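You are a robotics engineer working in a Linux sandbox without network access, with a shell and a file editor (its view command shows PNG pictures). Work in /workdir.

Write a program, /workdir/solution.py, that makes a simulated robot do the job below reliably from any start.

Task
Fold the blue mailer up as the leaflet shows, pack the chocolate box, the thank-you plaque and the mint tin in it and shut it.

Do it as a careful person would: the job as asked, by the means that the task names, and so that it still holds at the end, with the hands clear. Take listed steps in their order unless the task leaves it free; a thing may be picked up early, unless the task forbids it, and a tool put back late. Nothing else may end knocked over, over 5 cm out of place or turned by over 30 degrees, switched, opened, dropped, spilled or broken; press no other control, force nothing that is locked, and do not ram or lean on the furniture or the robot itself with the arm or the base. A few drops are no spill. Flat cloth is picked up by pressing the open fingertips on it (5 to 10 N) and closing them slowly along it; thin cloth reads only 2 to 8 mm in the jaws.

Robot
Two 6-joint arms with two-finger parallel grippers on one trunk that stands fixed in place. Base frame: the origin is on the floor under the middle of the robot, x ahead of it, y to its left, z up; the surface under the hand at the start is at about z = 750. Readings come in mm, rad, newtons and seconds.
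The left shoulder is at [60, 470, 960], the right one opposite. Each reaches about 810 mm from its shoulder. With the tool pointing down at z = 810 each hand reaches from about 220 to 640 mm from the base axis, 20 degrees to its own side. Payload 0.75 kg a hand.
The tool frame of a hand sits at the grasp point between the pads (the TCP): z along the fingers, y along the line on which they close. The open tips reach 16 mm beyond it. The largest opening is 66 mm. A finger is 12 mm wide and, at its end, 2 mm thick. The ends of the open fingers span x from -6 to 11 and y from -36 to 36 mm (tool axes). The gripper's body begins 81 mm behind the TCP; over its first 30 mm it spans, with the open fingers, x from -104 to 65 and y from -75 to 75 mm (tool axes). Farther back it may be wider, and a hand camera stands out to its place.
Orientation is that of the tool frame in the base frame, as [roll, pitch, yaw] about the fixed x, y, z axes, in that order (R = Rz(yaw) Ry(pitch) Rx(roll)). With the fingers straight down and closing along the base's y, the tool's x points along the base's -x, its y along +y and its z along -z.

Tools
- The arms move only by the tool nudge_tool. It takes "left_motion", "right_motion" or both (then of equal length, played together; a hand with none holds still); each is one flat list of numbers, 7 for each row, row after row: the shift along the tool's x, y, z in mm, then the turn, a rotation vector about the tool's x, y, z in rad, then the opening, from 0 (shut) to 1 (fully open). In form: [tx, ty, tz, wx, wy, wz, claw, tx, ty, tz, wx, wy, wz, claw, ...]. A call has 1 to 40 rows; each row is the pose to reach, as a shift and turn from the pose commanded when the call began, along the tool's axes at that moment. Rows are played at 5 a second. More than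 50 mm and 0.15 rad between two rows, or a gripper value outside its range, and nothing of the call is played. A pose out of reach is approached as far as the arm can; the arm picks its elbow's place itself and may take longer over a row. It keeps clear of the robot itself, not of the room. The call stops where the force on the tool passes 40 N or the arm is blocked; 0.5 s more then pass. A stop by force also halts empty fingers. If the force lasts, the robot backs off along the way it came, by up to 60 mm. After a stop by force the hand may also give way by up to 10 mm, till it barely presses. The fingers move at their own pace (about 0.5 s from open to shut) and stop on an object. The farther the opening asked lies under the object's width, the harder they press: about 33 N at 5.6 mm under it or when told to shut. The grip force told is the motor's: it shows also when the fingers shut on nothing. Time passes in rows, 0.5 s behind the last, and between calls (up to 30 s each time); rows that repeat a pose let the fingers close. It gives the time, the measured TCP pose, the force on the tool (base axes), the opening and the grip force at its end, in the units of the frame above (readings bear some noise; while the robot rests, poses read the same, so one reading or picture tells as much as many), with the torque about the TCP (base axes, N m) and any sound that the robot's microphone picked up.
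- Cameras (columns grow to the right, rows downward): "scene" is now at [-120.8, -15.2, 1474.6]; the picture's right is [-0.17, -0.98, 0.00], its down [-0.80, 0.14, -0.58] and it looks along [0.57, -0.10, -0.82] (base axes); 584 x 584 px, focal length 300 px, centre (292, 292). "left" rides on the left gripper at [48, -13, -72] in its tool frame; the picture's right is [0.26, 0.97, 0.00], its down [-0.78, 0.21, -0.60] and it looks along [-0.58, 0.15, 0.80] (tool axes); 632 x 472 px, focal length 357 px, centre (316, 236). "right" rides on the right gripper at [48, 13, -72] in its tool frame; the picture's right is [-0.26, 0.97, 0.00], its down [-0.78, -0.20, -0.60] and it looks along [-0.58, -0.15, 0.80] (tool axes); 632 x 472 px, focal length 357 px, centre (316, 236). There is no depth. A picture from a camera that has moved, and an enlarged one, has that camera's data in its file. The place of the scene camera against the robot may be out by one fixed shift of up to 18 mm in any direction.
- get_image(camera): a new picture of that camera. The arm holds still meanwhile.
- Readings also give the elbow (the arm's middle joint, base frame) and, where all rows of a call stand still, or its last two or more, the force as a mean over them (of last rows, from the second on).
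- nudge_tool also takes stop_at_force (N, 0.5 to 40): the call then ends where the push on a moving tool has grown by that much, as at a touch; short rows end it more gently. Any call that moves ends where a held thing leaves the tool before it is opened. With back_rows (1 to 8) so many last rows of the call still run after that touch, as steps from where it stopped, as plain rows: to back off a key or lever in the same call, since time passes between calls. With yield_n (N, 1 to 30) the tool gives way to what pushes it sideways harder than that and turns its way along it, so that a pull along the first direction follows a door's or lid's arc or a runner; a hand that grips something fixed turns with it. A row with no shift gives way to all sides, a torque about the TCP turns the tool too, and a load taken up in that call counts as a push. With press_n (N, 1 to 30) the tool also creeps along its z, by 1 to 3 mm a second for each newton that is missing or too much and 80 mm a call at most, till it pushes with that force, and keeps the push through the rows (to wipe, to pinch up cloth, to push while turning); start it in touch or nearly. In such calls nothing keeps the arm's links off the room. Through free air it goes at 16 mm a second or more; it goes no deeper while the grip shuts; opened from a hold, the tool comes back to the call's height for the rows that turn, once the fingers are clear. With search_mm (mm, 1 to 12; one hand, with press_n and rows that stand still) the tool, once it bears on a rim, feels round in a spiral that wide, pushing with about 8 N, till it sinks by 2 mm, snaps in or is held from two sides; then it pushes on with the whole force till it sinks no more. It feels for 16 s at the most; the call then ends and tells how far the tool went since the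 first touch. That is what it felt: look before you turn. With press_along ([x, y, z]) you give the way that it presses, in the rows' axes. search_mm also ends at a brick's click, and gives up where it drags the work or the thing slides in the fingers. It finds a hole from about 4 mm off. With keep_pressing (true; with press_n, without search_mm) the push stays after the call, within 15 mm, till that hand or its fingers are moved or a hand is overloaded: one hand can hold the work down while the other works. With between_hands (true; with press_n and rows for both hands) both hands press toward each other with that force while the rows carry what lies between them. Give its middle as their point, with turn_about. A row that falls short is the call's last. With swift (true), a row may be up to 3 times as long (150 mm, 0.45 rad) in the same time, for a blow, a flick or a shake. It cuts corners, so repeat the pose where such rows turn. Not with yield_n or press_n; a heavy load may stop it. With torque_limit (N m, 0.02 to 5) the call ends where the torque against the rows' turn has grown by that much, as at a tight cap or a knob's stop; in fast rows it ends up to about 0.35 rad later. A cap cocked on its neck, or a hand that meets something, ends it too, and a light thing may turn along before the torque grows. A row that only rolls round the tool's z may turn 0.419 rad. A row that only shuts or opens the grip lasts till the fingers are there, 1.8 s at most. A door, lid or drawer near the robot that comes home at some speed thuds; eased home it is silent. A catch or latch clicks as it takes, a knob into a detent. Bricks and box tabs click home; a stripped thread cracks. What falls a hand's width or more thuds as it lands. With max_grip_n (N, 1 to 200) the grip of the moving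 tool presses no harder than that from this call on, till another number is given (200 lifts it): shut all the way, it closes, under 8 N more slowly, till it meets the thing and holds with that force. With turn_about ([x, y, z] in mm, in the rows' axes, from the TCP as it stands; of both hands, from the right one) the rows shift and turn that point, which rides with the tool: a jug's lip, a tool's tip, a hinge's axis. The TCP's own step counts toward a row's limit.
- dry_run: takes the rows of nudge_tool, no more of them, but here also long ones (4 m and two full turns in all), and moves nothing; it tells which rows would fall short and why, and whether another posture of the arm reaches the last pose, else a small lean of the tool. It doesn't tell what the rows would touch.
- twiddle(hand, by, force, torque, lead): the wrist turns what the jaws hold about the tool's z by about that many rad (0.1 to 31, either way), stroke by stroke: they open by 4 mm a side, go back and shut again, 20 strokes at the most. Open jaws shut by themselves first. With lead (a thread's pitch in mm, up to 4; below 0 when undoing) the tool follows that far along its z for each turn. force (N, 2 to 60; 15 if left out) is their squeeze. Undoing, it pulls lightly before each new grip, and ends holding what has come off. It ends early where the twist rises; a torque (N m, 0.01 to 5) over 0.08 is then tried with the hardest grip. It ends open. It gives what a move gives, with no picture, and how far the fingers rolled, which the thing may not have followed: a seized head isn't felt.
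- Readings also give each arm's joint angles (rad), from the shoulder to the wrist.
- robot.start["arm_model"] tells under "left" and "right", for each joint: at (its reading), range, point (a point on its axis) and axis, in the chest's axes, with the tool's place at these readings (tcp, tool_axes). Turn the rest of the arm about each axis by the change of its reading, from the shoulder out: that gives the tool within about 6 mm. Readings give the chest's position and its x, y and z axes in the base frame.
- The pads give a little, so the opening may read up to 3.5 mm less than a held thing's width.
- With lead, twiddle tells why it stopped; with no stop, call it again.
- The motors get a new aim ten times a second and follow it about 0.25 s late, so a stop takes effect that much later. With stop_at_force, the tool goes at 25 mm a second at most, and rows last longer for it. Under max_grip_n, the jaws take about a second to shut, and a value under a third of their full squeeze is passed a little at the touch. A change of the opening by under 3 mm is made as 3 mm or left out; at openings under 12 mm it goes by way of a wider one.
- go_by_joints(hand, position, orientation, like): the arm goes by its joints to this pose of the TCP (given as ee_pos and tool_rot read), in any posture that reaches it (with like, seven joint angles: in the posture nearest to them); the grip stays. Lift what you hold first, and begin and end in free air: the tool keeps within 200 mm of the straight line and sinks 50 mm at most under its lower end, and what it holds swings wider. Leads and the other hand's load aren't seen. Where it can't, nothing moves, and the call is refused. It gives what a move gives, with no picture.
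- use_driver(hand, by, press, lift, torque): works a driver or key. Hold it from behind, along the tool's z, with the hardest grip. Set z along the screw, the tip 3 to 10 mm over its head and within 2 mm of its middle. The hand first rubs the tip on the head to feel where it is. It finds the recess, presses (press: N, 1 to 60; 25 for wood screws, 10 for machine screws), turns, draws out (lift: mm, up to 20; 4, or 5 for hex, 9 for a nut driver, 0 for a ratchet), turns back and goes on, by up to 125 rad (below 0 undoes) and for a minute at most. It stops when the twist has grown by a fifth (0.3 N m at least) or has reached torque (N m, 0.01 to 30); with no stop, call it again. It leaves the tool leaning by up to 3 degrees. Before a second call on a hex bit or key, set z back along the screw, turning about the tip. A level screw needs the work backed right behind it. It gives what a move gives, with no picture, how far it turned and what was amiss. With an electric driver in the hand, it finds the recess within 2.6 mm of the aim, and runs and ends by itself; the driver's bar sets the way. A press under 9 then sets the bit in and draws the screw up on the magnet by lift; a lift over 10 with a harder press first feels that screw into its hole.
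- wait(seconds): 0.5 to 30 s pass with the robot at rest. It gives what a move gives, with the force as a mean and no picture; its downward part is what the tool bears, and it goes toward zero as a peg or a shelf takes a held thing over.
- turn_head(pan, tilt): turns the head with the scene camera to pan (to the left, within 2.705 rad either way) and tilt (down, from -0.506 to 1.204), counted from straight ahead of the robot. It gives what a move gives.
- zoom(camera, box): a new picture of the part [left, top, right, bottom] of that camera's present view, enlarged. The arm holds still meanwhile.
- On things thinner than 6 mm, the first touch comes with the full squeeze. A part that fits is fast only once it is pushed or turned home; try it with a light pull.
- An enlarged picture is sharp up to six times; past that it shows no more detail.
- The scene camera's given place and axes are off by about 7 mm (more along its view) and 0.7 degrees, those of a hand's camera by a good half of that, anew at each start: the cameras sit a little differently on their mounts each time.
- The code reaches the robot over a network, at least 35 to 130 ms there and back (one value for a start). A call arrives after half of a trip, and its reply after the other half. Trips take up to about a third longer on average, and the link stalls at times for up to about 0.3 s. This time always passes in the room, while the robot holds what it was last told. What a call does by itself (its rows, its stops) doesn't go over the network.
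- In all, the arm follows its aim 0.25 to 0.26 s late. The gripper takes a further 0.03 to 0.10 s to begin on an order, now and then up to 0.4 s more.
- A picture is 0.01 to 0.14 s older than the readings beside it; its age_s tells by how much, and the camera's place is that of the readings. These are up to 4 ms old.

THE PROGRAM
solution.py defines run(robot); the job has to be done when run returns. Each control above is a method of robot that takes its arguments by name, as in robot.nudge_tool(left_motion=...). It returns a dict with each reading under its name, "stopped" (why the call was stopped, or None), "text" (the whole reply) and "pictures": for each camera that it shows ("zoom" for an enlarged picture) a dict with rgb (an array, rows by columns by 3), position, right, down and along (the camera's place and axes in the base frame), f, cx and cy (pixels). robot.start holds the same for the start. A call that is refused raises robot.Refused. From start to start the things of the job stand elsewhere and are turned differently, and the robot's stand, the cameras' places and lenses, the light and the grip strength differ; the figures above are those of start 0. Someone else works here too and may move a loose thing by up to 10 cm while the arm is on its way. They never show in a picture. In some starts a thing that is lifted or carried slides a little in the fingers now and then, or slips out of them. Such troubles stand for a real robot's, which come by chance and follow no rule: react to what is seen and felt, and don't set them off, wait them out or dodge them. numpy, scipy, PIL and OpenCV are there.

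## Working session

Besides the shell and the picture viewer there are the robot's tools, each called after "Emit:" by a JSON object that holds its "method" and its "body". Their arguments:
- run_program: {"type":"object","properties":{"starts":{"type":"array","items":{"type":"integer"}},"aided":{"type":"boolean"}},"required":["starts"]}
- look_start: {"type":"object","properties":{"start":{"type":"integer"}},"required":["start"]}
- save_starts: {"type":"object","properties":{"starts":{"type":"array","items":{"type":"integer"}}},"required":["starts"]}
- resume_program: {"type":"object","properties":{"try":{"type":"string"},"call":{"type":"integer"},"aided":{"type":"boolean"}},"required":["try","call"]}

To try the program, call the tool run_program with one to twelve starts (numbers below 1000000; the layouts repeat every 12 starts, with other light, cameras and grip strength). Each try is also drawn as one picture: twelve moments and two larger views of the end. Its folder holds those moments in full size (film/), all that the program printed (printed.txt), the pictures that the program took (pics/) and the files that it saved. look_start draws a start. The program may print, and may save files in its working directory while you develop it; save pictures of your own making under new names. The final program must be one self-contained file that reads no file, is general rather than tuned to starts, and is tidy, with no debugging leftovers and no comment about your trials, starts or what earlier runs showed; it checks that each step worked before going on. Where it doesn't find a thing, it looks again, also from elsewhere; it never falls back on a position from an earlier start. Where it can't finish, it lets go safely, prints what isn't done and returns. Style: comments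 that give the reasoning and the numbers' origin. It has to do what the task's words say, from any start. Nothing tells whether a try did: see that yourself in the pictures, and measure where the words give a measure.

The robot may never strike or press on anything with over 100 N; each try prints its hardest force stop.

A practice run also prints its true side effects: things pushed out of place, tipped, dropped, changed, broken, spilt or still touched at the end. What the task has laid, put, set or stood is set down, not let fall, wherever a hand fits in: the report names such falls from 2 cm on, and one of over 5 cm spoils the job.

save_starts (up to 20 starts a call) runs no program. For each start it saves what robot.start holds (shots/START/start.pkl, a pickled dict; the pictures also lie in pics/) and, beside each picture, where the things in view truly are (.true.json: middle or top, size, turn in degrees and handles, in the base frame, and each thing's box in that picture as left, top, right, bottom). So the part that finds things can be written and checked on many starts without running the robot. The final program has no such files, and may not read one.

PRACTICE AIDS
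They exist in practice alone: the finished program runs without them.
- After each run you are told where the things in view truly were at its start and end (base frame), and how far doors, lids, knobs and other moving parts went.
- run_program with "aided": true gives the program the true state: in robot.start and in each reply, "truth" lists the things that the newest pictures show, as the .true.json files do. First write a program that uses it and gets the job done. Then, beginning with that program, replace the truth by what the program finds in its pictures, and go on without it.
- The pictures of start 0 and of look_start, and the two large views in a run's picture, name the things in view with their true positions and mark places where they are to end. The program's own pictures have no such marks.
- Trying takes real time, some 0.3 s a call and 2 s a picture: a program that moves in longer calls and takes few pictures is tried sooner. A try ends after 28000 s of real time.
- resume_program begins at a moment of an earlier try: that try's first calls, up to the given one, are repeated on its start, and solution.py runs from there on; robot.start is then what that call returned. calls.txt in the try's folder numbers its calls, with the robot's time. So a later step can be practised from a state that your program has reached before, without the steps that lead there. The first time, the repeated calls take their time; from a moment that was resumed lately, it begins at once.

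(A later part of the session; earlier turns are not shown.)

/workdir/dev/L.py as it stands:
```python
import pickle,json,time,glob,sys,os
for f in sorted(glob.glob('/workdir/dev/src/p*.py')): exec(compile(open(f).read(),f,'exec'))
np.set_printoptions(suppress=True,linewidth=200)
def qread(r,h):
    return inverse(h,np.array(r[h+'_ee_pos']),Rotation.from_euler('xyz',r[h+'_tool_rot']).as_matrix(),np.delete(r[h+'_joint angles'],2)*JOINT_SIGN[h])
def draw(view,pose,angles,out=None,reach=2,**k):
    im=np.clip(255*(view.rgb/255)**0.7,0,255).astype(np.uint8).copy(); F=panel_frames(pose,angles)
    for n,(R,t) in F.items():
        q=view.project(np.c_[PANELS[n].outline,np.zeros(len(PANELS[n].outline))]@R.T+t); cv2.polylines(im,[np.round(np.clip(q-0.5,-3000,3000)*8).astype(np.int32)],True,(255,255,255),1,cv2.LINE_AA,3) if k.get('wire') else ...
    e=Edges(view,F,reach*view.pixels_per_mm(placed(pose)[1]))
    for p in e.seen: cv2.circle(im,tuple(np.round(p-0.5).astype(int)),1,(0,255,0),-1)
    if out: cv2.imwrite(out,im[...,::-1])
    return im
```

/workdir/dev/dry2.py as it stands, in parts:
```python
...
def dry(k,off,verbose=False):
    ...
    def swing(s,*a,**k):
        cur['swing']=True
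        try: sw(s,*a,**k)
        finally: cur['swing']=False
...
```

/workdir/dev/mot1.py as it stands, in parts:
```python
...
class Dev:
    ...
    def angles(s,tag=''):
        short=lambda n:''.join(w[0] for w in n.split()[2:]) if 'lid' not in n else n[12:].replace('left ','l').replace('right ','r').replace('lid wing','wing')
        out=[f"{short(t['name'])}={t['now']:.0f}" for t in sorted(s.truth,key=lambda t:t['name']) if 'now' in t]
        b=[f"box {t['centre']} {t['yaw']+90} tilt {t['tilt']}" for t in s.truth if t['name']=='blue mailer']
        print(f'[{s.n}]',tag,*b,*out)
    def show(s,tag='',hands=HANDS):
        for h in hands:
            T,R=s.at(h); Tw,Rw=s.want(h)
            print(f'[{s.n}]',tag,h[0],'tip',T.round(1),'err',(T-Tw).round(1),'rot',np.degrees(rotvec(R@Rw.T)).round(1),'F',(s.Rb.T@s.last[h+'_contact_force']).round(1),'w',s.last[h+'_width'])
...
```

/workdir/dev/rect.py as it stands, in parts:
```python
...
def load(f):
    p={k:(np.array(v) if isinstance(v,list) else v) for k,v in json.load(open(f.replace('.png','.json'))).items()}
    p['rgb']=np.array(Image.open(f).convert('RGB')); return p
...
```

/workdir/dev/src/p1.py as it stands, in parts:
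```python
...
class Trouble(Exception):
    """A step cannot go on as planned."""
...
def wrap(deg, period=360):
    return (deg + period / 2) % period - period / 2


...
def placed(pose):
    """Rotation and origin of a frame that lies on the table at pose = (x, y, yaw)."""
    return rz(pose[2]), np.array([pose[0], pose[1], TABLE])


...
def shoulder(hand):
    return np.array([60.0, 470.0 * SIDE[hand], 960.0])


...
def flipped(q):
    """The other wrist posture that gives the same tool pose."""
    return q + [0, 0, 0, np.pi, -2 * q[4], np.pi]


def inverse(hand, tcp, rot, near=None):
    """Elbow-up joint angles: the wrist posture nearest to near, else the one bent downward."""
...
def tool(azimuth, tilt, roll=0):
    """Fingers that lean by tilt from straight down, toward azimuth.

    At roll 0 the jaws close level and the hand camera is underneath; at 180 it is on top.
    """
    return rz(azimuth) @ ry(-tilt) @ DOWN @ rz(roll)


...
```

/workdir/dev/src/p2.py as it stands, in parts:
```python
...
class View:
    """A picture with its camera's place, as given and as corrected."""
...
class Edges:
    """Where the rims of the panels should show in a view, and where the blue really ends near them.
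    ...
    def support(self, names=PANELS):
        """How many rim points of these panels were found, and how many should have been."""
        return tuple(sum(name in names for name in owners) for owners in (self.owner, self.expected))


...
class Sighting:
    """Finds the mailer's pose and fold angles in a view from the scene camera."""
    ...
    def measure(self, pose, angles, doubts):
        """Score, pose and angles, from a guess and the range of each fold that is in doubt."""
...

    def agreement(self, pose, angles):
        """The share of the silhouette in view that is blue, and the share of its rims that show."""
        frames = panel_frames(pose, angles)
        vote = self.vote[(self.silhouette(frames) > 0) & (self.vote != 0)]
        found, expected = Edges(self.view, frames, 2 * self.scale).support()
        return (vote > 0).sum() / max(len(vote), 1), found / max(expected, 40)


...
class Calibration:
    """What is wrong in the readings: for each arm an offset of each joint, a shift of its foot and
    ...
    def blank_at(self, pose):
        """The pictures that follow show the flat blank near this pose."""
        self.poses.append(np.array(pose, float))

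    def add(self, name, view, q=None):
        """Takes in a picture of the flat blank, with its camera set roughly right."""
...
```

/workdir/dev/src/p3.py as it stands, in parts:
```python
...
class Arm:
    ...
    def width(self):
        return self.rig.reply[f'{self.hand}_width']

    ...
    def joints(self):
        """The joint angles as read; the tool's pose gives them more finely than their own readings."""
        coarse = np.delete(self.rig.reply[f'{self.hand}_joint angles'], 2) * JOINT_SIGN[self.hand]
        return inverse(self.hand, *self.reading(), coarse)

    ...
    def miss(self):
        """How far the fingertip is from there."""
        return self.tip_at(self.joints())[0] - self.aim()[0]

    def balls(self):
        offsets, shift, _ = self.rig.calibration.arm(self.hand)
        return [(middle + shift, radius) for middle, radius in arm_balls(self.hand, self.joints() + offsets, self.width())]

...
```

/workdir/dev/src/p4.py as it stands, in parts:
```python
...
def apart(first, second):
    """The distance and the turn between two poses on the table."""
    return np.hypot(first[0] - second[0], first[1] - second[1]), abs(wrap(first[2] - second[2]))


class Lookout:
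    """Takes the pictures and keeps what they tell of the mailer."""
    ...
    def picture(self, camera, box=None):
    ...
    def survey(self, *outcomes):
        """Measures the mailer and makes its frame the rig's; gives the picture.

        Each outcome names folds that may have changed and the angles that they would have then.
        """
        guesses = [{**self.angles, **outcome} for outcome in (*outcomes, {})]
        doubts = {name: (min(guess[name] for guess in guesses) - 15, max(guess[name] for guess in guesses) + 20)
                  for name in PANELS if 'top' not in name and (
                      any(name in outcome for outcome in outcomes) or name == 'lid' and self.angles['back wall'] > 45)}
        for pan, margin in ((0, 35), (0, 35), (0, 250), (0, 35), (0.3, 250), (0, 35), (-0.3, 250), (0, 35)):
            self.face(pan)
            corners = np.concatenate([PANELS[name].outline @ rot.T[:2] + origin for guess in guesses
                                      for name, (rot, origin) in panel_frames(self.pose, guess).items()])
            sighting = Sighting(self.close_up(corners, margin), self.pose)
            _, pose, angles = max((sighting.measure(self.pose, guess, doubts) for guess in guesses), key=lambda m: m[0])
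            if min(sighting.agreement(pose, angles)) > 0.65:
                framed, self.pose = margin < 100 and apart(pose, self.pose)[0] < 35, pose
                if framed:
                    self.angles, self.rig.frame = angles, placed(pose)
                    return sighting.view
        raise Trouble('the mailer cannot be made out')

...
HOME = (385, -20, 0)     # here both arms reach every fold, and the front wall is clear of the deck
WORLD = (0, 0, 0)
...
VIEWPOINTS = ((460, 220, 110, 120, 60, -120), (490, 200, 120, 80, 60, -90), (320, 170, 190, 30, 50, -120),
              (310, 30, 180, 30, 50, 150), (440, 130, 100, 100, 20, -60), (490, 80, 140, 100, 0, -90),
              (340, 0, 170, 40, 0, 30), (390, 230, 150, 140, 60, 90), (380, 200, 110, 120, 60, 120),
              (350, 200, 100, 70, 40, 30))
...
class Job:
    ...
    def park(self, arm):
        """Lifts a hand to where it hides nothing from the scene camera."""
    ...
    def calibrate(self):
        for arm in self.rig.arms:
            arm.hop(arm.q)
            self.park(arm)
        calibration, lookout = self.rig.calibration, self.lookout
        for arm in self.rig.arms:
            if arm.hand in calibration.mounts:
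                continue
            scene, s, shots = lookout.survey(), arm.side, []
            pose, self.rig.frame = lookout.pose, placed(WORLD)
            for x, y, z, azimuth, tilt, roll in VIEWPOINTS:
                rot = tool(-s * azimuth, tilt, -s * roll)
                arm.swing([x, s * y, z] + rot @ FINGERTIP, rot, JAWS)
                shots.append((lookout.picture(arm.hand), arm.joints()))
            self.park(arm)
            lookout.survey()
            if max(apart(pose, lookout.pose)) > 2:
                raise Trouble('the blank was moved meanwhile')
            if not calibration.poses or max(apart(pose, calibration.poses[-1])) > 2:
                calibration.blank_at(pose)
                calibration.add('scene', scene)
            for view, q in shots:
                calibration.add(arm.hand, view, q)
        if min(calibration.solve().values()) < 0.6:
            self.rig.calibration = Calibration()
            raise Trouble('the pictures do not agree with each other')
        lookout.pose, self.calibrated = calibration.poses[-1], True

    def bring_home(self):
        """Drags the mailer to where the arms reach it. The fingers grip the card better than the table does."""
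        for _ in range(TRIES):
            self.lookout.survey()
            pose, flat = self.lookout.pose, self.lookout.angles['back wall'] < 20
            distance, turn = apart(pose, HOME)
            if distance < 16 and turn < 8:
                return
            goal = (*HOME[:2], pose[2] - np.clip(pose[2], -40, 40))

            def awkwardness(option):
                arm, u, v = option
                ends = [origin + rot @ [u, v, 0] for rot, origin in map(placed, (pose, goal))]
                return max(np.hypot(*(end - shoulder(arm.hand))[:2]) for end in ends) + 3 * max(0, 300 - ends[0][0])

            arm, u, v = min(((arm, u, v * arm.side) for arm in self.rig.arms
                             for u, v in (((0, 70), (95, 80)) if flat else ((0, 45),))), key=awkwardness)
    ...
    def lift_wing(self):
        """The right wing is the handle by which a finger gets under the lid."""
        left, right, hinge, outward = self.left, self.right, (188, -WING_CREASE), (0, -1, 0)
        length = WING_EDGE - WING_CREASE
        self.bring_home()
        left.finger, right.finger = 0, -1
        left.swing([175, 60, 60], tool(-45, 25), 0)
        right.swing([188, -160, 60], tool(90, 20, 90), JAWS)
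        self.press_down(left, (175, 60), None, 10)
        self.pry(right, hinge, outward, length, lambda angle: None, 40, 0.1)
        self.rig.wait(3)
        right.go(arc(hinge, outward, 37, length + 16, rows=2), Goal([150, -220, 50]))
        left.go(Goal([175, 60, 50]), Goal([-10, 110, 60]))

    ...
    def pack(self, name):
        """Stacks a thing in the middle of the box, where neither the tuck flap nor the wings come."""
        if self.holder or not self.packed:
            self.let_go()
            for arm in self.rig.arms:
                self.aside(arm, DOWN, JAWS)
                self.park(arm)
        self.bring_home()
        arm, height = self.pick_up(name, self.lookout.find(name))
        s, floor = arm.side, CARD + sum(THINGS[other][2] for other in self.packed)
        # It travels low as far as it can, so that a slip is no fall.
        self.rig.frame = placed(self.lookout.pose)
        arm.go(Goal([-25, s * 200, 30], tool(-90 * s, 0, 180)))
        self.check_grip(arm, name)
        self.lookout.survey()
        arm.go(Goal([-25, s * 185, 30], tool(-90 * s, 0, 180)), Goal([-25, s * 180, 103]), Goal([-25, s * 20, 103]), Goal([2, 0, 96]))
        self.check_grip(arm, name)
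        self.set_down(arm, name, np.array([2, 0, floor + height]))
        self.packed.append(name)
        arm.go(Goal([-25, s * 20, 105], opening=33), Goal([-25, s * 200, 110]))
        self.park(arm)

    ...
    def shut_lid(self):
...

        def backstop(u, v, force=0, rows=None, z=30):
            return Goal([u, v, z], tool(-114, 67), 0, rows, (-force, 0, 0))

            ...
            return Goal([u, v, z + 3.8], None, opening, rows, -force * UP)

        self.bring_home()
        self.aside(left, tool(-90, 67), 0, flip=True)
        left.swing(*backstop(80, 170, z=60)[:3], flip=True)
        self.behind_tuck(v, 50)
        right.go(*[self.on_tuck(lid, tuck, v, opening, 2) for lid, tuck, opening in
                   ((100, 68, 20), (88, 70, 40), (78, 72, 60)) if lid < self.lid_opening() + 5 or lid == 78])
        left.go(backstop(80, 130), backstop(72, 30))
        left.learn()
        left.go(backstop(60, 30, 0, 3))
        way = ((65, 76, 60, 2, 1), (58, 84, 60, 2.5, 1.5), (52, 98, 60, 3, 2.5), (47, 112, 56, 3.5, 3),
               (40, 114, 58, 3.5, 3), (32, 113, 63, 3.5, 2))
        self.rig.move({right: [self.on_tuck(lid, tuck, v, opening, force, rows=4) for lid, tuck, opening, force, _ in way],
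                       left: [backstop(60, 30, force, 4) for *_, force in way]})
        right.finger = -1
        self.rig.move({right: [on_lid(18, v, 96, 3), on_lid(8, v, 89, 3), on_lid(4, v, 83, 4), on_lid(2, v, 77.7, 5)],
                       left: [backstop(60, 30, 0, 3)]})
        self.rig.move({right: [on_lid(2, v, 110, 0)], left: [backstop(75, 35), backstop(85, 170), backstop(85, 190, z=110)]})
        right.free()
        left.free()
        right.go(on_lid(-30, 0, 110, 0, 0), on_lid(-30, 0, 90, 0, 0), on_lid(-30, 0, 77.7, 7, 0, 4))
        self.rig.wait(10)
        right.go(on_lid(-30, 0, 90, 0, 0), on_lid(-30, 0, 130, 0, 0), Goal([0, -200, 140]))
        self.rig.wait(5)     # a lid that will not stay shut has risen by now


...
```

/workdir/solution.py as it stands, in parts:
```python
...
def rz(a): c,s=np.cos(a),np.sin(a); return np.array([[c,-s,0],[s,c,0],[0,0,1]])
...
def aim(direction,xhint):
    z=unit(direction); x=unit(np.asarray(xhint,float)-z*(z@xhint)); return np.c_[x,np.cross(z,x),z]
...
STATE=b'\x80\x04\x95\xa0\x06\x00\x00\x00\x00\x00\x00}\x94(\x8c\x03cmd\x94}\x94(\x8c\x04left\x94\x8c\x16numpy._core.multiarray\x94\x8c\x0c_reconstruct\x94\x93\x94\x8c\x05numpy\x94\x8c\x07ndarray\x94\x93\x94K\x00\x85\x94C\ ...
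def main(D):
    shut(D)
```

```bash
        return {name: found / max(expected, 1) for name, (found, expected) in counts.items()}''').replace("gives each picture's share of rim found","gives each camera's share of rim found")
open('/workdir/dev/src/p2.py','w').write(s)
s=open('/workdir/dev/src/p1.py').read().replace("import namedtuple","import defaultdict, namedtuple")
open('/workdir/dev/src/p1.py','w').write(s)
E
cat > dev/dry2.py <<'E'
"""offline run of the whole job with a perfect robot: python3 dev/dry2.py [dx dy dyaw]; checks reach, row limits, clearances"""
exec(open('/workdir/dev/L.py').read())
from scipy.spatial import ConvexHull, cKDTree
def surf(V,step=8):
    V=np.array(V,float); out=[]
    for a,b,c in V[ConvexHull(V).simplices]:
        n=int(max(np.linalg.norm(a-b),np.linalg.norm(a-c),np.linalg.norm(b-c))/step)+1
        i,j=np.meshgrid(range(n+1),range(n+1)); k=i+j<=n
        out.append(a+np.outer(i[k],b-a)/n+np.outer(j[k],c-a)/n)
    P=np.concatenate(out); return P[np.unique(np.round(P/(step*0.7)),axis=0,return_index=True)[1]]
FING=surf(np.r_[grid((-1.4,8.6),(0,2),(15.4,)),grid((-21,21.5),(4,23.5),(-33,)),grid((-27,27),(5.7,25.5),(-50,)),grid((-19,19),(5,26),(-72,))])
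FIX=np.r_[surf(grid((-19,19),(-75,75),(-72,-97))),surf(grid((-32,32),(-36,36),(-97,-215))),surf(grid((-108,-65),(-22,22),(-135,-93))),surf(grid((-65,-30),(-14,14),(-135,-105)))]
CAM=surf(grid((41,59),(-9,9),(-91,-73)))
def cloud(h,P,R,w): return np.r_[FIX,CAM+[0,-13*SIDE[h],0],FING+[0,w/2,0],(FING+[0,w/2,0])*[1,-1,1]]@R.T+P
def dry(k,off,verbose=False):
    start=pickle.load(open(f'/workdir/shots/{k}/start.pkl','rb'))
    t=json.load(open(glob.glob(f'/workdir/shots/{k}/pics/*scene.true.json')[0])); t=t if isinstance(t,list) else t.get('things',t)
    W={x['name']:np.array([*x['centre'][:2],x['yaw']+(90 if 'mailer' in x['name'] else 0)],float) for x in t if 'now' not in x}
    rep={}; cur={'step':'','swing':False}
    def note(key,val,low=True):
        d=rep.setdefault(cur['step'],{}); d[key]=(min if low else max)(d.get(key,val),val)
    class Fake:
        class Refused(Exception): pass
        def __init__(s):
            s.r=dict(start,text='heard: click',stopped=None); s.start=dict(s.r); s.calls=s.rows=s.pics=0
            s.q={h:qread(start,h) for h in HANDS}; s.cmd={h:forward(h,s.q[h]) for h in HANDS}; s.w={h:66 for h in HANDS}; s.hold={h:0 for h in HANDS}
        def set(s,h,P,R,near=None):
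            s.cmd[h]=(P,R); q=inverse(h,P,R,s.q[h] if near is None else near)
            note('dq',np.degrees(np.abs(q-s.q[h]).max()) if near is None else 0,False); s.q[h]=q
            note('span',np.linalg.norm(P-R[:,2]*WRIST_TO_TCP-shoulder(h)),False); note('limit',np.degrees(np.minimum(q-JOINT_MIN,JOINT_MAX-q).min()))
            P,R=forward(h,q+SAG); s.r[h+'_ee_pos']=P; s.r[h+'_tool_rot']=Rotation.from_matrix(R).as_euler('xyz'); s.r[h+'_joint angles']=np.insert(q*JOINT_SIGN[h],2,0)
            s.r[h+'_width']=max(s.w[h],s.hold[h])
            if verbose:
                C=cloud(h,P,R,s.r[h+'_width']); o=OTHER[h]
                note('hands',cKDTree(C).query(cloud(o,*forward(o,s.q[o]),s.w[o])[::3])[0].min())
                note('deck',np.hypot(np.maximum(C[:,0]-DECK_X,0),np.maximum(C[:,2]-DECK_Z,0)).min()); note('ymax',np.abs(C[:,1]).max(),False)
                if cur['swing']:
                    d=[np.hypot(np.maximum(PANELS[n].outside((C-o)@r),0),((C-o)@r)[:,2]).min() for n,(r,o) in panel_frames(W['blue mailer'],job.lookout.angles).items()]
                    note('swing',min(min(d),C[:,2].min()-TABLE-(17 if 0 else 0)))
        def nudge_tool(s,**k):
            s.calls+=1; c0=dict(s.cmd); M={h:np.reshape(k[h+'_motion'],(-1,7)) for h in HANDS if h+'_motion' in k}
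            for i in range(len(list(M.values())[0])):
                s.rows+=1
                for h in M:
                    r=M[h][i]; P,R=c0[h][0]+c0[h][1]@r[:3],c0[h][1]@rotmat(r[3:6])
                    assert np.linalg.norm(P-s.cmd[h][0])<50 and turn_between(R,s.cmd[h][1])<0.15 and 0<=r[6]<=1
                    s.w[h]=66*r[6]; s.set(h,P,R)
            return dict(s.r)
        def go_by_joints(s,hand,position,orientation,like):
            s.calls+=1; s.set(hand,np.array(position),Rotation.from_euler('xyz',orientation).as_matrix(),np.delete(like,2)*JOINT_SIGN[hand]); return dict(s.r)
        def wait(s,seconds): s.rows+=5*seconds; return dict(s.r)
    f=Fake()
    class L2(Lookout):
        def survey(s,*outs):
            f.pics+=1; s.pose=W['blue mailer']; s.rig.frame=placed(s.pose)
            if outs: s.angles={**s.angles,**outs[0]}
        def find(s,name,near=None): f.pics+=2; return W[name].copy()
        def picture(s,*a): f.pics+=1
    class C2(Calibration):
        def add(s,name,*a): s.mounts[name]=1
        def solve(s): return {'a':1}
    class J2(Job):
        def insist(s,step): cur['step']=step.name; return super().insist(step)
        def let_go(s):
            if s.holder and max(apart(W['blue mailer'],HOME))>0 and np.allclose(s.rig.frame[1][:2],HOME[:2]): W['blue mailer']=np.array(HOME)+off
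            super().let_go()
        def pick_up(s,name,pose):
            h='left' if pose[1]>0 else 'right'; f.hold[h]=THINGS[name][1]; return super().pick_up(name,pose)
        def set_down(s,arm,name,spot):
            super().set_down(arm,name,spot); f.hold[arm.hand]=0; r,o=s.rig.frame; W[name]=np.array([o[0],o[1],np.degrees(np.arctan2(r[1,0],r[0,0]))])
    sw=Arm.swing
    def swing(s,*a,**k):
        cur['swing']=True
        try: sw(s,*a,**k)
        finally: cur['swing']=False
    Arm.swing=swing
    job=J2(f); job.lookout=L2(job.rig); job.rig.calibration=C2()
    und=job.run(); Arm.swing=sw
    print(k,off,'undone',und[:1],f.calls,'calls',f.rows,'rows',f.pics,'pics')
    if verbose:
        for n,d in rep.items(): print(f'{n[:34]:34}',' '.join(f'{a} {b:.0f}' for a,b in d.items()))
if __name__=='__main__':
    if len(sys.argv)>1: dry(int(sys.argv[1]),np.array([float(x) for x in sys.argv[2:5]]),True)
    else:
        for k in range(12): a=np.radians(k*60+k//6*30); dry(k,np.array([15.9*np.cos(a),15.9*np.sin(a),7.9*(1 if k<6 else -1)]).round(1))
E
time python3 dev/dry2.py 2 0 0 0
```

```text
Traceback (most recent call last):
  File "/workdir/dev/dry2.py", line 83, in <module>
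    if len(sys.argv)>1: dry(int(sys.argv[1]),np.array([float(x) for x in sys.argv[2:5]]),True)
                        ~~~^^^^^^^^^^^^^^^^^^^^^^^^^^^^^^^^^^^^^^^^^^^^^^^^^^^^^^^^^^^^^^^^^^^
  File "/workdir/dev/dry2.py", line 18, in dry
    W={x['name']:np.array([*x['centre'][:2],x['yaw']+(90 if 'mailer' in x['name'] else 0)],float) for x in t if 'now' not in x}
                            ~^^^^^^^^^^
KeyError: 'centre'

real	0m0.576s
user	0m0.620s
sys	0m0.067s
```

```bash
cd /workdir; sed -i "s/for x in t if 'now' not in x}/for x in t if 'now' not in x and 'centre' in x}/" dev/dry2.py; time python3 dev/dry2.py 2 0 0 0
```

```text
2 [0. 0. 0.] undone [] 296 calls 3158.0 rows 99 pics
calibrate                          dq 7 span 596 limit 14 hands 244 deck 79 ymax 507 swing 61
move the chocolate box out of the  dq 9 span 410 limit 43 hands 693 deck 186 ymax 587 swing 114
move the thank-you plaque out of t dq 6 span 347 limit 34 hands 657 deck 42 ymax 587 swing 114
move the mint tin out of the way   dq 5 span 428 limit 41 hands 680 deck 196 ymax 587 swing 114
lift the right wing                dq 13 span 586 limit 8 hands 49 deck 117 ymax 498 swing 50
stand up the back wall             dq 10 span 535 limit 16 hands 103 deck 17 ymax 478 swing 39
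stand up the front wall            dq 9 span 535 limit 24 hands 18 deck 15 ymax 462 swing 15
fold in the left front ear         dq 7 span 547 limit 16 hands 54 deck 30 ymax 405 swing 62
fold in the left back ear          dq 8 span 479 limit 18 hands 39 deck 66 ymax 385
fold in the right front ear        dq 10 span 579 limit 7 hands 50 deck 28 ymax 445 swing 24
fold in the right back ear         dq 8 span 466 limit 19 hands 39 deck 66 ymax 425
raise the right side               dq 14 span 579 limit 10 hands 61 deck 128 ymax 472 swing 39
lock the right side                dq 21 span 464 limit 34 hands 31 deck 136 ymax 442
raise the left side                dq 15 span 522 limit 22 hands 59 deck 127 ymax 434 swing 52
lock the left side                 dq 23 span 496 limit 29 hands 23 deck 136 ymax 403
fold in the tuck flap              dq 7 span 510 limit 21 hands 103 deck 173 ymax 430 swing 25
fold in the left wing              dq 6 span 479 limit 18 hands 87 deck 234 ymax 442 swing 40
fold in the right wing             dq 8 span 545 limit 15 hands 89 deck 133 ymax 482 swing 39
pack the chocolate box             dq 13 span 597 limit 7 hands 228 deck 124 ymax 586 swing 54
pack the thank-you plaque          dq 8 span 566 limit 18 hands 344 deck 57 ymax 586 swing 99
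pack the mint tin                  dq 8 span 566 limit 19 hands 344 deck 125 ymax 586 swing 99
lower the lid                      dq 6 span 522 limit 35 hands 448 deck 139 ymax 500 swing 83
shut the lid                       dq 7 span 562 limit 3 hands 24 deck 110 ymax 519 swing 37
real	0m15.189s
user	0m15.369s
sys	0m0.020s
```

```bash
cd /workdir; python3 - <<'E'
s=open('dev/src/p4.py').read()
s=s.replace("""        s, floor = arm.side, CARD + sum(THINGS[other][2] for other in self.packed)
""","""        s, floor = arm.side, CARD + sum(THINGS[other][2] for other in self.packed)
        v = 10 + 5 * s     # a little to the left, as the left arm has farther to reach
""").replace("""Goal([-25, s * 180, 103]), Goal([-25, s * 20, 103]), Goal([2, 0, 96]))""","""Goal([-25, s * 180, 103]),
               Goal([-25, v + s * 20, 103]), Goal([2, v, 96]))""").replace("np.array([2, 0, floor + height])","np.array([2, v, floor + height])").replace("arm.go(Goal([-25, s * 20, 105], opening=33)","arm.go(Goal([-25, v + s * 20, 105], opening=33)")
open('dev/src/p4.py','w').write(s)
E
time python3 dev/dry2.py | uniq
```

```text
lift the right wing: the right arm cannot reach that far
0 [15.9  0.   7.9] undone [] 288 calls 3135.0 rows 99 pics
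lift the right wing: the right arm cannot reach that far
1 [ 8.  13.8  7.9] undone [] 288 calls 3128.0 rows 99 pics
lift the right wing: the right arm cannot reach that far
2 [-7.9 13.8  7.9] undone [] 288 calls 3093.0 rows 99 pics
lift the right wing: the right arm would pass a joint limit
3 [-15.9   0.    7.9] undone [] 295 calls 3171.0 rows 99 pics
lift the right wing: the right arm would pass a joint limit
4 [ -8.  -13.8   7.9] undone [] 295 calls 3165.0 rows 99 pics
lift the right wing: the right arm cannot reach that far
5 [  8.  -13.8   7.9] undone [] 287 calls 3086.0 rows 99 pics
lift the right wing: the left arm would pass a joint limit
shut the lid: the left arm would pass a joint limit
6 [13.8  8.  -7.9] undone [] 283 calls 3005.0 rows 99 pics
shut the lid: the left arm would pass a joint limit
7 [ 0.  15.9 -7.9] undone [] 291 calls 3057.0 rows 99 pics
shut the lid: the left arm would pass a joint limit
8 [-13.8   7.9  -7.9] undone [] 292 calls 3041.0 rows 99 pics
shut the lid: the left arm would pass a joint limit
9 [-13.8  -7.9  -7.9] undone [] 290 calls 3040.0 rows 99 pics
lift the right wing: the left arm cannot reach that far
shut the lid: the left arm would pass a joint limit
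10 [ -0.  -15.9  -7.9] undone [] 282 calls 2969.0 rows 99 pics
lift the right wing: the left arm cannot reach that far
shut the lid: the left arm would pass a joint limit
11 [13.8 -7.9 -7.9] undone [] 280 calls 2950.0 rows 99 pics
real	0m18.639s
user	0m18.797s
sys	0m0.039s
```

```bash
cd /workdir; cat > /tmp/r.py <<'E'
exec(open('/workdir/dev/L.py').read())
def q(h,tip,rot,w,fing=0,flip=False,pose=HOME):
    R,o=placed(pose); tcp=o+R@(np.array(tip,float)-rot@(FINGERTIP+[0,fing*w/2,0])); sp=np.linalg.norm(tcp-(R@rot)[:,2]*WRIST_TO_TCP-shoulder(h))
    try: k=inverse(h,tcp,R@rot)
    except Trouble: return f'span {sp:.0f}'
    k=wrap(flipped(k),2*np.pi) if flip else k
    return f'span {sp:.0f} {np.degrees(k).round()}'
if __name__=='__main__':
  print(np.degrees(JOINT_MIN).round(),np.degrees(JOINT_MAX).round())
  for t in (20,25,30): print(t,q('right',[188,-160,50],tool(90,t,90),66,-1),q('right',[188,-137,42],tool(90,t,90),66,-1),q('right',[188,-160,0],tool(90,t,90),66,-1))
  for a,t in ((-45,25),(-45,32),(-55,32)): print(q('left',[175,60,50],tool(a,t),0),q('left',[-10,110,60],tool(a,t),0))
  for a in (-114,-108):
    for p in ([80,170,60],[80,130,30],[72,30,30],[60,30,30],[85,190,110]): print(a,p,q('left',p,tool(a,67),0,0,True))
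E
python3 /tmp/r.py
```

```text
[-175. -104.    2. -175. -105. -175.] [175.  70. 178. 175. 126. 175.]
20 span 575 [26. 55. 48. 19. 69. 20.] span 584 [28. 59. 42. 19. 70. 23.] span 572 [26. 59. 50. 20. 63. 18.]
25 span 566 [24. 53. 53. 25. 65. 15.] span 576 [26. 57. 48. 25. 66. 18.] span 564 [24. 58. 54. 26. 60. 12.]
30 span 559 [22. 52. 57. 31. 63. 10.] span 567 [24. 55. 52. 31. 63. 13.] span 557 [22. 57. 57. 33. 58.  6.]
span 573 [-40.  56.  49.  -3.  49.   6.] span 408 [-52.  25. 106.   7.  24. -12.]
span 549 [-40.  51.  61.  -5.  35.   8.] span 384 [-52.  24. 113.  17.  12. -23.]
span 553 [-38.  52.  60. -15.  38.  26.] span 384 [-49.  24. 113. -15.  12.  20.]
-114 [80, 170, 60] span 509 [-16.  53.  77. 113. -81. -50.]
-114 [80, 130, 30] span 526 [-20.  60.  71. 110. -78. -51.]
-114 [72, 30, 30] span 561 [-30.  66.  56. 107. -73. -62.]
-114 [60, 30, 30] span 551 [-31.  64.  60. 106. -72. -59.]
-114 [85, 190, 110] span 505 [-14.  47.  78. 115. -85. -54.]
-108 [80, 170, 60] span 489 [-16.  50.  84. 108. -76. -48.]
-108 [80, 130, 30] span 506 [-20.  56.  78. 105. -73. -48.]
-108 [72, 30, 30] span 541 [-31.  62.  65. 102. -67. -58.]
-108 [60, 30, 30] span 531 [-31.  60.  69. 101. -66. -56.]
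-108 [85, 190, 110] span 484 [-13.  44.  85. 111. -79. -52.]
```

```bash
cd /workdir; python3 - <<'E'
s=open('dev/src/p4.py').read()
s=s.replace("""            if distance < 16 and turn < 8:
                return
""","""            # The flat blank takes the longest reaches; later there is more slack, most for a turn to the left.
            if (distance < 8 and turn < 3) if flat else (distance < 16 and -4 < pose[2] < 9):
                return
""").replace("left.swing([175, 60, 60], tool(-45, 25), 0)","left.swing([175, 60, 50], tool(-45, 30), 0)").replace("right.swing([188, -160, 60], tool(90, 20, 90), JAWS)","right.swing([188, -160, 50], tool(90, 24, 90), JAWS)")
s=s.replace("def backstop(u, v, force=0, rows=None, z=30):","def backstop(u, v, force=0, rows=None, z=37):").replace("backstop(72, 30)","backstop(70, 34)").replace("backstop(60, 30,","backstop(60, 34,").replace("backstop(75, 35)","backstop(73, 40)")
open('dev/src/p4.py','w').write(s)
s=open('dev/dry2.py').read()
s=s.replace("dry(k,np.array([15.9*np.cos(a),15.9*np.sin(a),7.9*(1 if k<6 else -1)]).round(1))","dry(k,np.array([15.8*np.cos(a),15.8*np.sin(a),8.9 if k<6 else -3.9]).round(1))")
s=s.replace("W['blue mailer']=np.array(HOME)+off\n","W['blue mailer']=np.array(HOME)+off*[.5,.5,.33 if off[2]>0 else .75]\n")
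s=s.replace("            if outs: s.angles={**s.angles,**outs[0]}\n","            if outs: s.angles={**s.angles,**outs[0]}\n            if s.angles['back wall']>50: W['blue mailer']=np.array(HOME)+off\n")
s=s.replace("if s.holder and max(apart(W['blue mailer'],HOME))>0 and","if s.holder and job.lookout.angles['back wall']<20 and")
open('dev/dry2.py','w').write(s)
E
time python3 dev/dry2.py | uniq
```

```text
0 [15.8  0.   8.9] undone [] 296 calls 3193.0 rows 99 pics
1 [ 7.9 13.7  8.9] undone [] 296 calls 3182.0 rows 99 pics
2 [-7.9 13.7  8.9] undone [] 296 calls 3149.0 rows 99 pics
3 [-15.8   0.    8.9] undone [] 296 calls 3182.0 rows 99 pics
4 [ -7.9 -13.7   8.9] undone [] 296 calls 3175.0 rows 99 pics
5 [  7.9 -13.7   8.9] undone [] 295 calls 3156.0 rows 99 pics
shut the lid: the left arm would pass a joint limit
6 [13.7  7.9 -3.9] undone [] 290 calls 3030.0 rows 99 pics
7 [ 0.  15.8 -3.9] undone [] 296 calls 3179.0 rows 99 pics
8 [-13.7   7.9  -3.9] undone [] 297 calls 3163.0 rows 99 pics
9 [-13.7  -7.9  -3.9] undone [] 295 calls 3158.0 rows 99 pics
shut the lid: the left arm would pass a joint limit
10 [ -0.  -15.8  -3.9] undone [] 291 calls 3033.0 rows 99 pics
shut the lid: the left arm would pass a joint limit
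11 [13.7 -7.9 -3.9] undone [] 289 calls 3022.0 rows 99 pics
real	0m17.956s
user	0m18.055s
sys	0m0.080s
```

```bash
cd /workdir; df -h . | tail -1; du -sh runs; python3 - <<'E'
s=open('dev/src/p4.py').read()
s=s.replace("return Goal([u, v, z], tool(-114, 67), 0, rows, (-force, 0, 0))","return Goal([u, v, z], tool(max(-114, -111 - self.lookout.pose[2]), 67), 0, rows, (-force, 0, 0))")
open('dev/src/p4.py','w').write(s)
E
cat > dev/tail.py <<'E'


# ======================= development only
import pickle, time, traceback
np.set_printoptions(suppress=True, linewidth=220)
DEV = dict(n=0, log=[], lines=[], truth=[], true={}, gauge=None, job=None)
NM = lambda n: n[12:].replace('lid wing', 'wing')
SH = lambda n: ''.join(w[0] for w in n.split()) if n != 'lid' else 'lid'
def say(*a):
    line = f"{DEV['n']} " + ' '.join(str(x) for x in a); DEV['lines'].append(line)
    if OPT.get('loud'): print(line)
_call = Rig.call
def call(self, control, **a):
    r = _call(self, control, **a); DEV['n'] += 1
    if r.get('truth') and control in ('zoom', 'get_image'):
        DEV['truth'] = r['truth']; DEV['true'].update({NM(t['name']): t['now'] for t in r['truth'] if 'now' in t})
    extra = [l for l in r['text'].split('\n') if l.startswith('heard')] + [f'{k} {r[k]}' for k in r if 'reach' in k]
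    if extra or r.get('stopped'): say('   ', *extra, (r.get('stopped') or '')[:70])
    DEV['log'].append(dict(n=DEV['n'], kind=control, r={k: v for k, v in r.items() if k not in ('text', 'pictures')}, frame=self.frame,
                           arms={a.hand: (a.q, a.opening, a.finger, a.force) for a in getattr(self, 'arms', [])}))
    return r
Rig.call = call
def true_pose():
    M = {'left outer wall': (0, 98.1), 'right outer wall': (0, -98.1), 'front wall': (-56.5, 0), 'back wall': (56.5, 0)}; A = []; B = []; yaws = []
    for t in DEV['truth']:
        k = t['name'][12:]
        if k in M: A.append(M[k]); B.append(t['pivot'][:2])
        if t['name'] == 'blue mailer': A.append((0, 0)); B.append(t['centre'][:2]); yaws.append(t['yaw'] + 90.)
    if not A or not yaws: return None
    A = np.array(A, float); B = np.array(B, float); a = A - A.mean(0); b = B - B.mean(0)
    if len(A) > 2: yaws.append(np.degrees(np.arctan2((a[:, 0] * b[:, 1] - a[:, 1] * b[:, 0]).sum(), (a * b).sum())))
    yaw = yaws[-1] + wrap(yaws[0] - yaws[-1], 180) / 2
    return np.r_[B.mean(0) - rz(yaw)[:2, :2] @ A.mean(0), yaw]
def gauged(p):
    if DEV['gauge'] is None: return p
    est, tru = DEV['gauge']; return np.r_[est[:2] + rz(est[2] - tru[2])[:2, :2] @ (p[:2] - tru[:2]), p[2] + est[2] - tru[2]]
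_survey = Lookout.survey
def survey(self, *outs):
    before = (self.pose.copy(), dict(self.angles)); n0 = DEV['n']; t0 = time.process_time(); view = None
    try: view = _survey(self, *outs)
    except Trouble:
        say('SURVEY FAILED')
        if not OPT.get('truth'): raise
    finally:
        tp = true_pose()
        DEV['log'].append(dict(n=DEV['n'], n0=n0, kind='survey', before=before, outs=outs, pose=self.pose.copy(), angles=dict(self.angles), tp=None if tp is None else gauged(tp),
                               ta=dict(DEV['true']), values=self.rig.calibration.values, balls=[b for a in self.rig.arms for b in a.balls()]))
    names = [n for n in PANELS if any(n in o for o in outs) or abs(self.angles[n] - DEV['true'].get(n, self.angles[n])) > 7 and n in ('lid', 'back wall', 'front wall', 'tuck flap') or n == 'lid' and outs and self.angles['back wall'] > 45]
    say('  at', self.pose.round(1), '' if tp is None else f'err {(self.pose - gauged(tp)).round(1)}', *[f"{SH(n)}={self.angles[n]:.0f}" + (f"/{DEV['true'].get(n, 0):.0f}" if DEV['true'] else '') for n in names],
        f"{DEV['n'] - n0} looks" if DEV['n'] - n0 > 1 else '')
    if OPT.get('truth') and tp is not None and DEV['gauge'] is not None:
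        if max(apart(self.pose, gauged(tp))) > 4: self.pose = gauged(tp)
        self.angles = {**self.angles, **DEV['true']}; self.rig.frame = placed(self.pose)
    return view
Lookout.survey = survey
_find = Lookout.find
def find(self, name, *a, **k):
    p = _find(self, name, *a, **k)
    for t in DEV['truth']:
        if t['name'] == name:
            e = p[:3] - gauged(np.array([*t['centre'][:2], t['yaw']], float)); e[2] = wrap(e[2], 180)
            if np.abs(e).max() > 3: say('  find', name, p.round(), 'err', e.round(1))
    return p
Lookout.find = find
_solve = Calibration.solve
def solve(self):
    r = _solve(self); tp = true_pose()
    if tp is not None: DEV['gauge'] = self.poses[-1].copy(), tp
    say('  cal', {k: round(float(v), 2) for k, v in r.items()}, self.values[:6].round(1), self.values[15:21].round(1), '' if tp is None else (self.poses[-1] - tp).round(1)); return r
Calibration.solve = solve
def snapshot(job):
    return pickle.dumps(dict(n=DEV['n'], true=DEV['true'], gauge=DEV['gauge'], frame=job.rig.frame, values=job.rig.calibration.values, mounts=job.rig.calibration.mounts,
        arms=[{k: v for k, v in a.__dict__.items() if k != 'rig'} for a in job.rig.arms], look={k: v for k, v in job.lookout.__dict__.items() if k not in ('rig', 'whole', 'pan')},
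        holder=job.holder and job.holder.hand, job={k: v for k, v in job.__dict__.items() if k not in ('rig', 'left', 'right', 'lookout', 'holder')}))
def restore(job, blob):
    s = pickle.loads(blob); DEV.update(n=s['n'], true=s['true'], gauge=s['gauge']); job.rig.frame = s['frame']; job.rig.calibration.values = s['values']; job.rig.calibration.mounts = s['mounts']
    for a, d in zip(job.rig.arms, s['arms']): a.__dict__.update(d)
    job.lookout.__dict__.update(s['look']); job.__dict__.update(s['job']); job.holder = s['holder'] and getattr(job, s['holder'])
class Enough(Exception): pass
_attempt = Job.attempt
def attempt(self, name, action):
    if getattr(action, 'func', None) != self.lookout.survey and name != 'clear the hands':
        DEV['log'].append(dict(n=DEV['n'], kind='state', step=name, state=snapshot(self)))
        if OPT.get('until') and OPT['until'] in name: raise Enough
        say(name.upper(), f"t={self.rig.reply['time_s']:.0f}")
    def logged():
        try: action()
        except Trouble as t: say('  TROUBLE', str(t)[:90], [(f.name, f.lineno) for f in traceback.extract_tb(t.__traceback__)][1:3]); raise
    _attempt(self, name, logged)
Job.attempt = attempt
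def peek(tag='', cam='scene'):
    """truth of the moment, for practice"""
    job = DEV['job']; old = dict(DEV['true']); job.rig.call('get_image', camera=cam); tp = true_pose()
    say('   ', tag, '' if tp is None else gauged(tp).round(1), *[f'{SH(n)}={v:.0f}' for n, v in DEV['true'].items() if abs(v - old.get(n, 0)) > 1.5],
        *[f"{a.hand[0]}{(a.aim()[0] + a.miss()).round(1)} miss{a.miss().round(1)} w{a.width()}" for a in job.rig.arms if abs(a.aim()[0][1]) < 280 and a.aim()[0][2] < 220])
if OPT.get('peek'):
    _play = Rig.play
    def play(self, plans, **o):
        _play(self, plans, **o)
        if min(a.aim()[0][2] for a in plans) < 200: peek()
    Rig.play = play
_run = run
_init = Job.__init__
def init(self, robot):
    _init(self, robot); DEV['job'] = self
    if STATE: restore(self, STATE)
Job.__init__ = init
def run(robot):
    try: _run(robot)
    except Enough: pass
    except Exception as e:
        print('ERROR', repr(e)[:200], [(f.name, f.lineno) for f in traceback.extract_tb(e.__traceback__)][-5:])
    finally:
        pickle.dump(DEV['log'], open('log.pkl', 'wb')); open('dev.txt', 'w').write('\n'.join(DEV['lines']) + '\n')
E
cat > dev/build.py <<'E'
"""python3 dev/build.py final | [key=value ...] [from=run[/start]:call]  (opts: loud truth peek until extra)"""
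import sys,glob,pickle
src=''.join(open(f).read() for f in sorted(glob.glob('/workdir/dev/src/p*.py')))
if sys.argv[1:]!=['final']:
    opt=dict((a.split('=')+[1])[:2] for a in sys.argv[1:]); state=None
    if 'from' in opt:
        r,n=opt['from'].split(':'); d=glob.glob(f'/workdir/runs/{int(r):03d}_*')[0]
        S=[e for e in pickle.load(open(d+'/log.pkl','rb')) if e['kind']=='state' and (e['n']==int(n) if n.isdigit() else n in e['step'])]
        state=S[0]['state']; print(d,S[0]['n'],S[0]['step'])
    src+=f'\nOPT={opt!r}\nSTATE={state!r}\n'+open('/workdir/dev/tail.py').read()+(open(opt['extra']).read() if 'extra' in opt else '')
open('/workdir/solution.py','w').write(src); compile(src,'s','exec')
E
python3 dev/dry2.py | grep -v "undone \[\]"; python3 dev/build.py truth until=back
```

```text
/dev/vda        252G  2.3G   79G   3% /
832M	runs
```

Emit:
{"method": "run_program", "body": {"starts": [3], "aided": true}}

```text
start 3: the program ran to its end; ended at 97 s after 61 calls; force stops 0; side effects: none; picture: runs/059_start3/film.png
truly, at the start (base frame, mm): blue mailer middle [313.0, -18.0, 751.0], turned -123.0 degrees; chocolate box middle [460.0, 370.0, 758.0], turned -89.0 degrees; blue mailer inside top [316.0, -20.0, 753.0], turned -123.0 degrees; thank-you plaque middle [322.0, -264.0, 758.0], turned -87.0 degrees; mint tin middle [516.0, -340.0, 758.0], turned -76.0 degrees; blue mailer left outer wall middle [387.0, 96.0, 751.0], turned to -0.0 degrees (shut 90.0, open 0.0); blue mailer left front ear middle [300.0, 133.0, 751.0], turned to -0.0 degrees (shut 90.0, open 0.0); blue mailer left wall top middle [409.0, 130.0, 751.0], turned to 0.0 degrees (shut 90.0, open 0.0); blue mailer left inner wall middle [431.0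, 164.0, 751.0], turned to 0.0 degrees (shut 90.0, open 0.0); blue mailer front wall middle [234.0, 33.0, 751.0], turned to -0.0 degrees (shut 90.0, open 0.0); blue mailer left back ear middle [456.0, 33.0, 751.0], turned to 0.0 degrees (shut 90.0, open 0.0); blue mailer back wall middle [392.0, -69.0, 751.0], turned to -0.0 degrees (shut 90.0, open 0.0); blue mailer left lid wing middle [531.0, -23.0, 751.0], turned to 0.0 degrees (shut 90.0, open 0.0); blue mailer right back ear middle [325.0, -169.0, 751.0], turned to 0.0 degrees (shut 90.0, open 0.0); blue mailer lid middle [469.0, -119.0, 751.0], turned to -0.0 degrees (shut 90.0, open 0.0); blue mailer right outer wall middle [239.0, -132.0, 751.0], turned to -0.0 degrees (shut 90.0, open 0.0)
truly, at the end (base frame, mm): blue mailer middle [313.0, -18.0, 751.0], turned -123.0 degrees; chocolate box middle [460.0, 370.0, 758.0], turned -89.0 degrees; blue mailer inside top [316.0, -20.0, 753.0], turned -123.0 degrees; thank-you plaque middle [322.0, -264.0, 758.0], turned -87.0 degrees; mint tin middle [516.0, -340.0, 758.0], turned -76.0 degrees; blue mailer right lid wing middle [406.0, -215.0, 751.0], turned to 0.0 degrees (shut 90.0, open 0.0); blue mailer right inner wall middle [195.0, -200.0, 751.0], turned to 0.0 degrees (shut 90.0, open 0.0); blue mailer right back ear middle [325.0, -169.0, 751.0], turned to 0.0 degrees (shut 90.0, open 0.0); blue mailer right wall top middle [217.0, -166.0, 751.0], turned to 0.0 degrees (shut 90.0, open 0.0); blue mailer left inner wall middle [431.0, 164.0, 751.0], turned to 0.0 degrees (shut 90.0, open 0.0); blue mailer left front ear middle [300.0, 133.0, 751.0], turned to -0.0 degrees (shut 90.0, open 0.0); blue mailer right outer wall middle [239.0, -132.0, 751.0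], turned to -0.0 degrees (shut 90.0, open 0.0); blue mailer left wall top middle [409.0, 130.0, 751.0], turned to 0.0 degrees (shut 90.0, open 0.0); mailer leaflet middle [695.0, 345.0, 883.0], turned -79.0 degrees; blue mailer left outer wall middle [387.0, 96.0, 751.0], turned to -0.0 degrees (shut 90.0, open 0.0); blue mailer lid middle [469.0, -119.0, 751.0], turned to -0.0 degrees (shut 90.0, open 0.0)
truly, parts that move: blue mailer left outer wall turns from 90 (shut) to 0 (open) degrees: -0 at the start, -0 to -0 on the way, -0 at the end; blue mailer left front ear turns from 90 (shut) to 0 (open) degrees: -0 at the start, -0 to -0 on the way, -0 at the end; blue mailer left wall top turns from 90 (shut) to 0 (open) degrees: 0 at the start, 0 to 0 on the way, 0 at the end; blue mailer left inner wall turns from 90 (shut) to 0 (open) degrees: 0 at the start, 0 to 0 on the way, 0 at the end; blue mailer front wall turns from 90 (shut) to 0 (open) degrees: -0 at the start, -0 to -0 on the way, -0 at the end; blue mailer left back ear turns from 90 (shut) to 0 (open) degrees: 0 at the start, 0 to 0 on the way, 0 at the end; blue mailer back wall turns from 90 (shut) to 0 (open) degrees: -0 at the start, -0 to -0 on the way, -0 at the end; blue mailer left lid wing turns from 90 (shut) to 0 (open) degrees: 0 at the start, 0 to 0 on the way, 0 at the end
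ERROR AttributeError("'NoneType' object has no attribute 'given'") [('attempt', 1051), ('logged', 1645), ('calibrate', 1148), ('add', 570), ('camera', 556)]
```

```bash
cd /workdir; cat runs/059_start3/dev.txt; head -8 runs/059_start3/calls.txt | cut -c1-100; ls runs/059_start3/pics | head -12; cat runs/059_start3/pics/$(ls runs/059_start3/pics | grep json | sed -n 5p) | head -c 600
```

```text
0 CALIBRATE t=0
22 SURVEY FAILED
22   at [319.2 -16.9 -32. ] err [6.5 0.7 1. ] 18 looks
61 SURVEY FAILED
61   at [319.3 -16.7 -32. ] err [6.6 1.  1. ] 16 looks
1 0.8 s go_by_joints
2 6.2 s nudge_tool
3 7.1 s go_by_joints
4 11.7 s nudge_tool
5 12.9 s turn_head
6 13.0 s get_image
7 13.1 s zoom
8 14.1 s zoom
000_left.json
000_left.png
000_right.json
000_right.png
000_scene.json
000_scene.png
008_scene.json
008_scene.png
009_zoom.json
009_zoom.png
010_zoom.json
010_zoom.png
{"position": [-117.6, 0.1, 1476.7], "right": [0.0011, -1.0, 0.0], "down": [-0.8024, -0.0009, -0.5968], "along": [0.5968, 0.0007, -0.8024], "f": 843.0, "cx": 291.3, "cy": 265.0, "age_s": 0.089}
```

```bash
cd /workdir; ls runs/059_start3/pics | grep png | tr '\n' ' '; cat > /tmp/a.py <<'E'
exec(open('/workdir/dev/L.py').read())
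def load(f):
    p=json.load(open(f+'.json')); p['rgb']=cv2.imread(f+'.png')[...,::-1]; return p
v=View(load('/workdir/runs/059_start3/pics/009_zoom')); S=Sighting(v,[330,0,0]); sc,p,a=S.measure(np.array([330.,0,0]),dict.fromkeys(PANELS,0.),{}); print(p,S.agreement(p,a))
draw(v,p,a,'/tmp/m.png',wire=1)
E
python3 /tmp/a.py
```

```text
000_left.png 000_right.png 000_scene.png 008_scene.png 009_zoom.png 010_zoom.png 011_zoom.png 012_zoom.png 014_scene.png 015_zoom.png 017_scene.png 018_zoom.png 020_scene.png 021_zoom.png 023_scene.png 024_zoom.png 027_left.png 029_left.png 034_left.png 036_left.png 039_left.png 041_left.png 044_left.png 047_left.png 049_left.png 052_left.png 056_zoom.png 057_zoom.png 058_zoom.png 059_zoom.png 061_scene.png 062_zoom.png 064_scene.png 065_zoom.png 067_scene.png 068_zoom.png 070_scene.png 071_zoom.png [326.7747173  -17.94352434 -32.55623239] (np.float64(0.9228281579895978), 0.5403899721448467)
```

View /tmp/m.png

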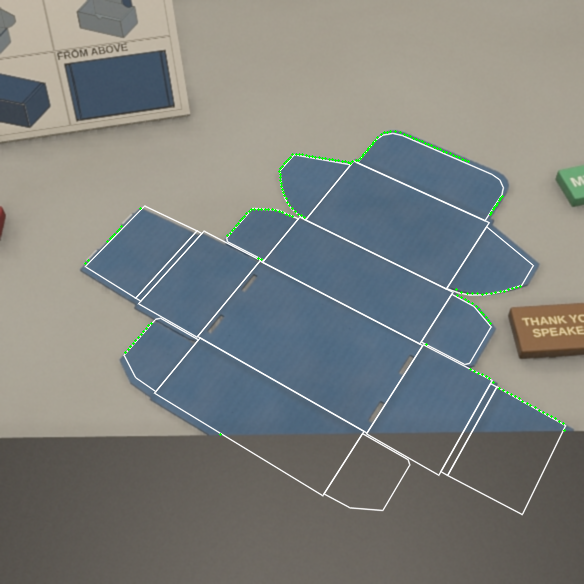

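```bash
cd /workdir; python3 - <<'E'
s=open('dev/src/p2.py').read()
s=s.replace('''    def agreement(self, pose, angles):
        """The share of the silhouette in view that is blue, and the share of its rims that show."""''','''    def agreement(self, pose, angles, reach):
        """The share of the silhouette in view that is blue, and of its rims that show within reach mm."""''').replace("found, expected = Edges(self.view, frames, 2 * self.scale).support()\n        return (vote","found, expected = Edges(self.view, frames, reach * self.scale).support()\n        return (vote")
open('dev/src/p2.py','w').write(s)
s=open('dev/src/p4.py').read()
s=s.replace("sighting.agreement(pose, angles))","sighting.agreement(pose, angles, 2.5 if self.rig.calibration.values.any() else 10))")
a=s.index("        calibration, lookout = self.rig.calibration, self.lookout\n"); b=s.index("    def bring_home(self):")
s=s[:a]+'''        calibration, lookout = self.rig.calibration, self.lookout
        scene = lookout.survey()
        calibration.blank_at(lookout.pose)
        calibration.add('scene', scene)
        calibration.solve()
        lookout.survey()
        for arm in self.rig.arms:
            if arm.hand in calibration.mounts:
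                continue
            pose, s, shots, self.rig.frame = lookout.pose, arm.side, [], placed(WORLD)
            for x, y, z, azimuth, tilt, roll in VIEWPOINTS:
                rot = tool(-s * azimuth, tilt, -s * roll)
                arm.swing([x, s * y, z] + rot @ FINGERTIP, rot, JAWS)
                shots.append((lookout.picture(arm.hand), arm.joints()))
            self.park(arm)
            lookout.survey()
            if max(apart(pose, lookout.pose)) > 1.5:
                raise Trouble('the blank was moved meanwhile')
            for view, q in shots:
                calibration.add(arm.hand, view, q)
        if min(calibration.solve().values()) < 0.6:
            self.rig.calibration = Calibration()
            raise Trouble('the pictures do not agree with each other')
        lookout.pose, self.calibrated = calibration.poses[-1], True

'''+s[b:]
open('dev/src/p4.py','w').write(s)
s=open('dev/tail.py').read()
s=s.replace("if k not in ('text', 'pictures')}, frame=self.frame,","if k not in ('text', 'pictures')}, frame=self.frame,\n                           pics={k: dict(p, rgb=cv2.imencode('.png', p['rgb'])[1]) for k, p in r.get('pictures', {}).items() if control in ('zoom', 'get_image') and not DEV.get('peeking')},")
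s=s.replace("old = dict(DEV['true']); job.rig.call('get_image', camera=cam);","old = dict(DEV['true']); DEV['peeking'] = 1; job.rig.call('get_image', camera=cam); DEV['peeking'] = 0;")
open('dev/tail.py','w').write(s)
E
sed -i 's/def add(s,name,\*a): s.mounts\[name\]=1/def add(s,name,*a): s.mounts[name]=1/' dev/dry2.py; python3 dev/dry2.py 2 0 0 0 | head -1;  python3 dev/build.py truth
```

```text
2 [0. 0. 0.] undone [] 296 calls 3152.0 rows 99 pics
```

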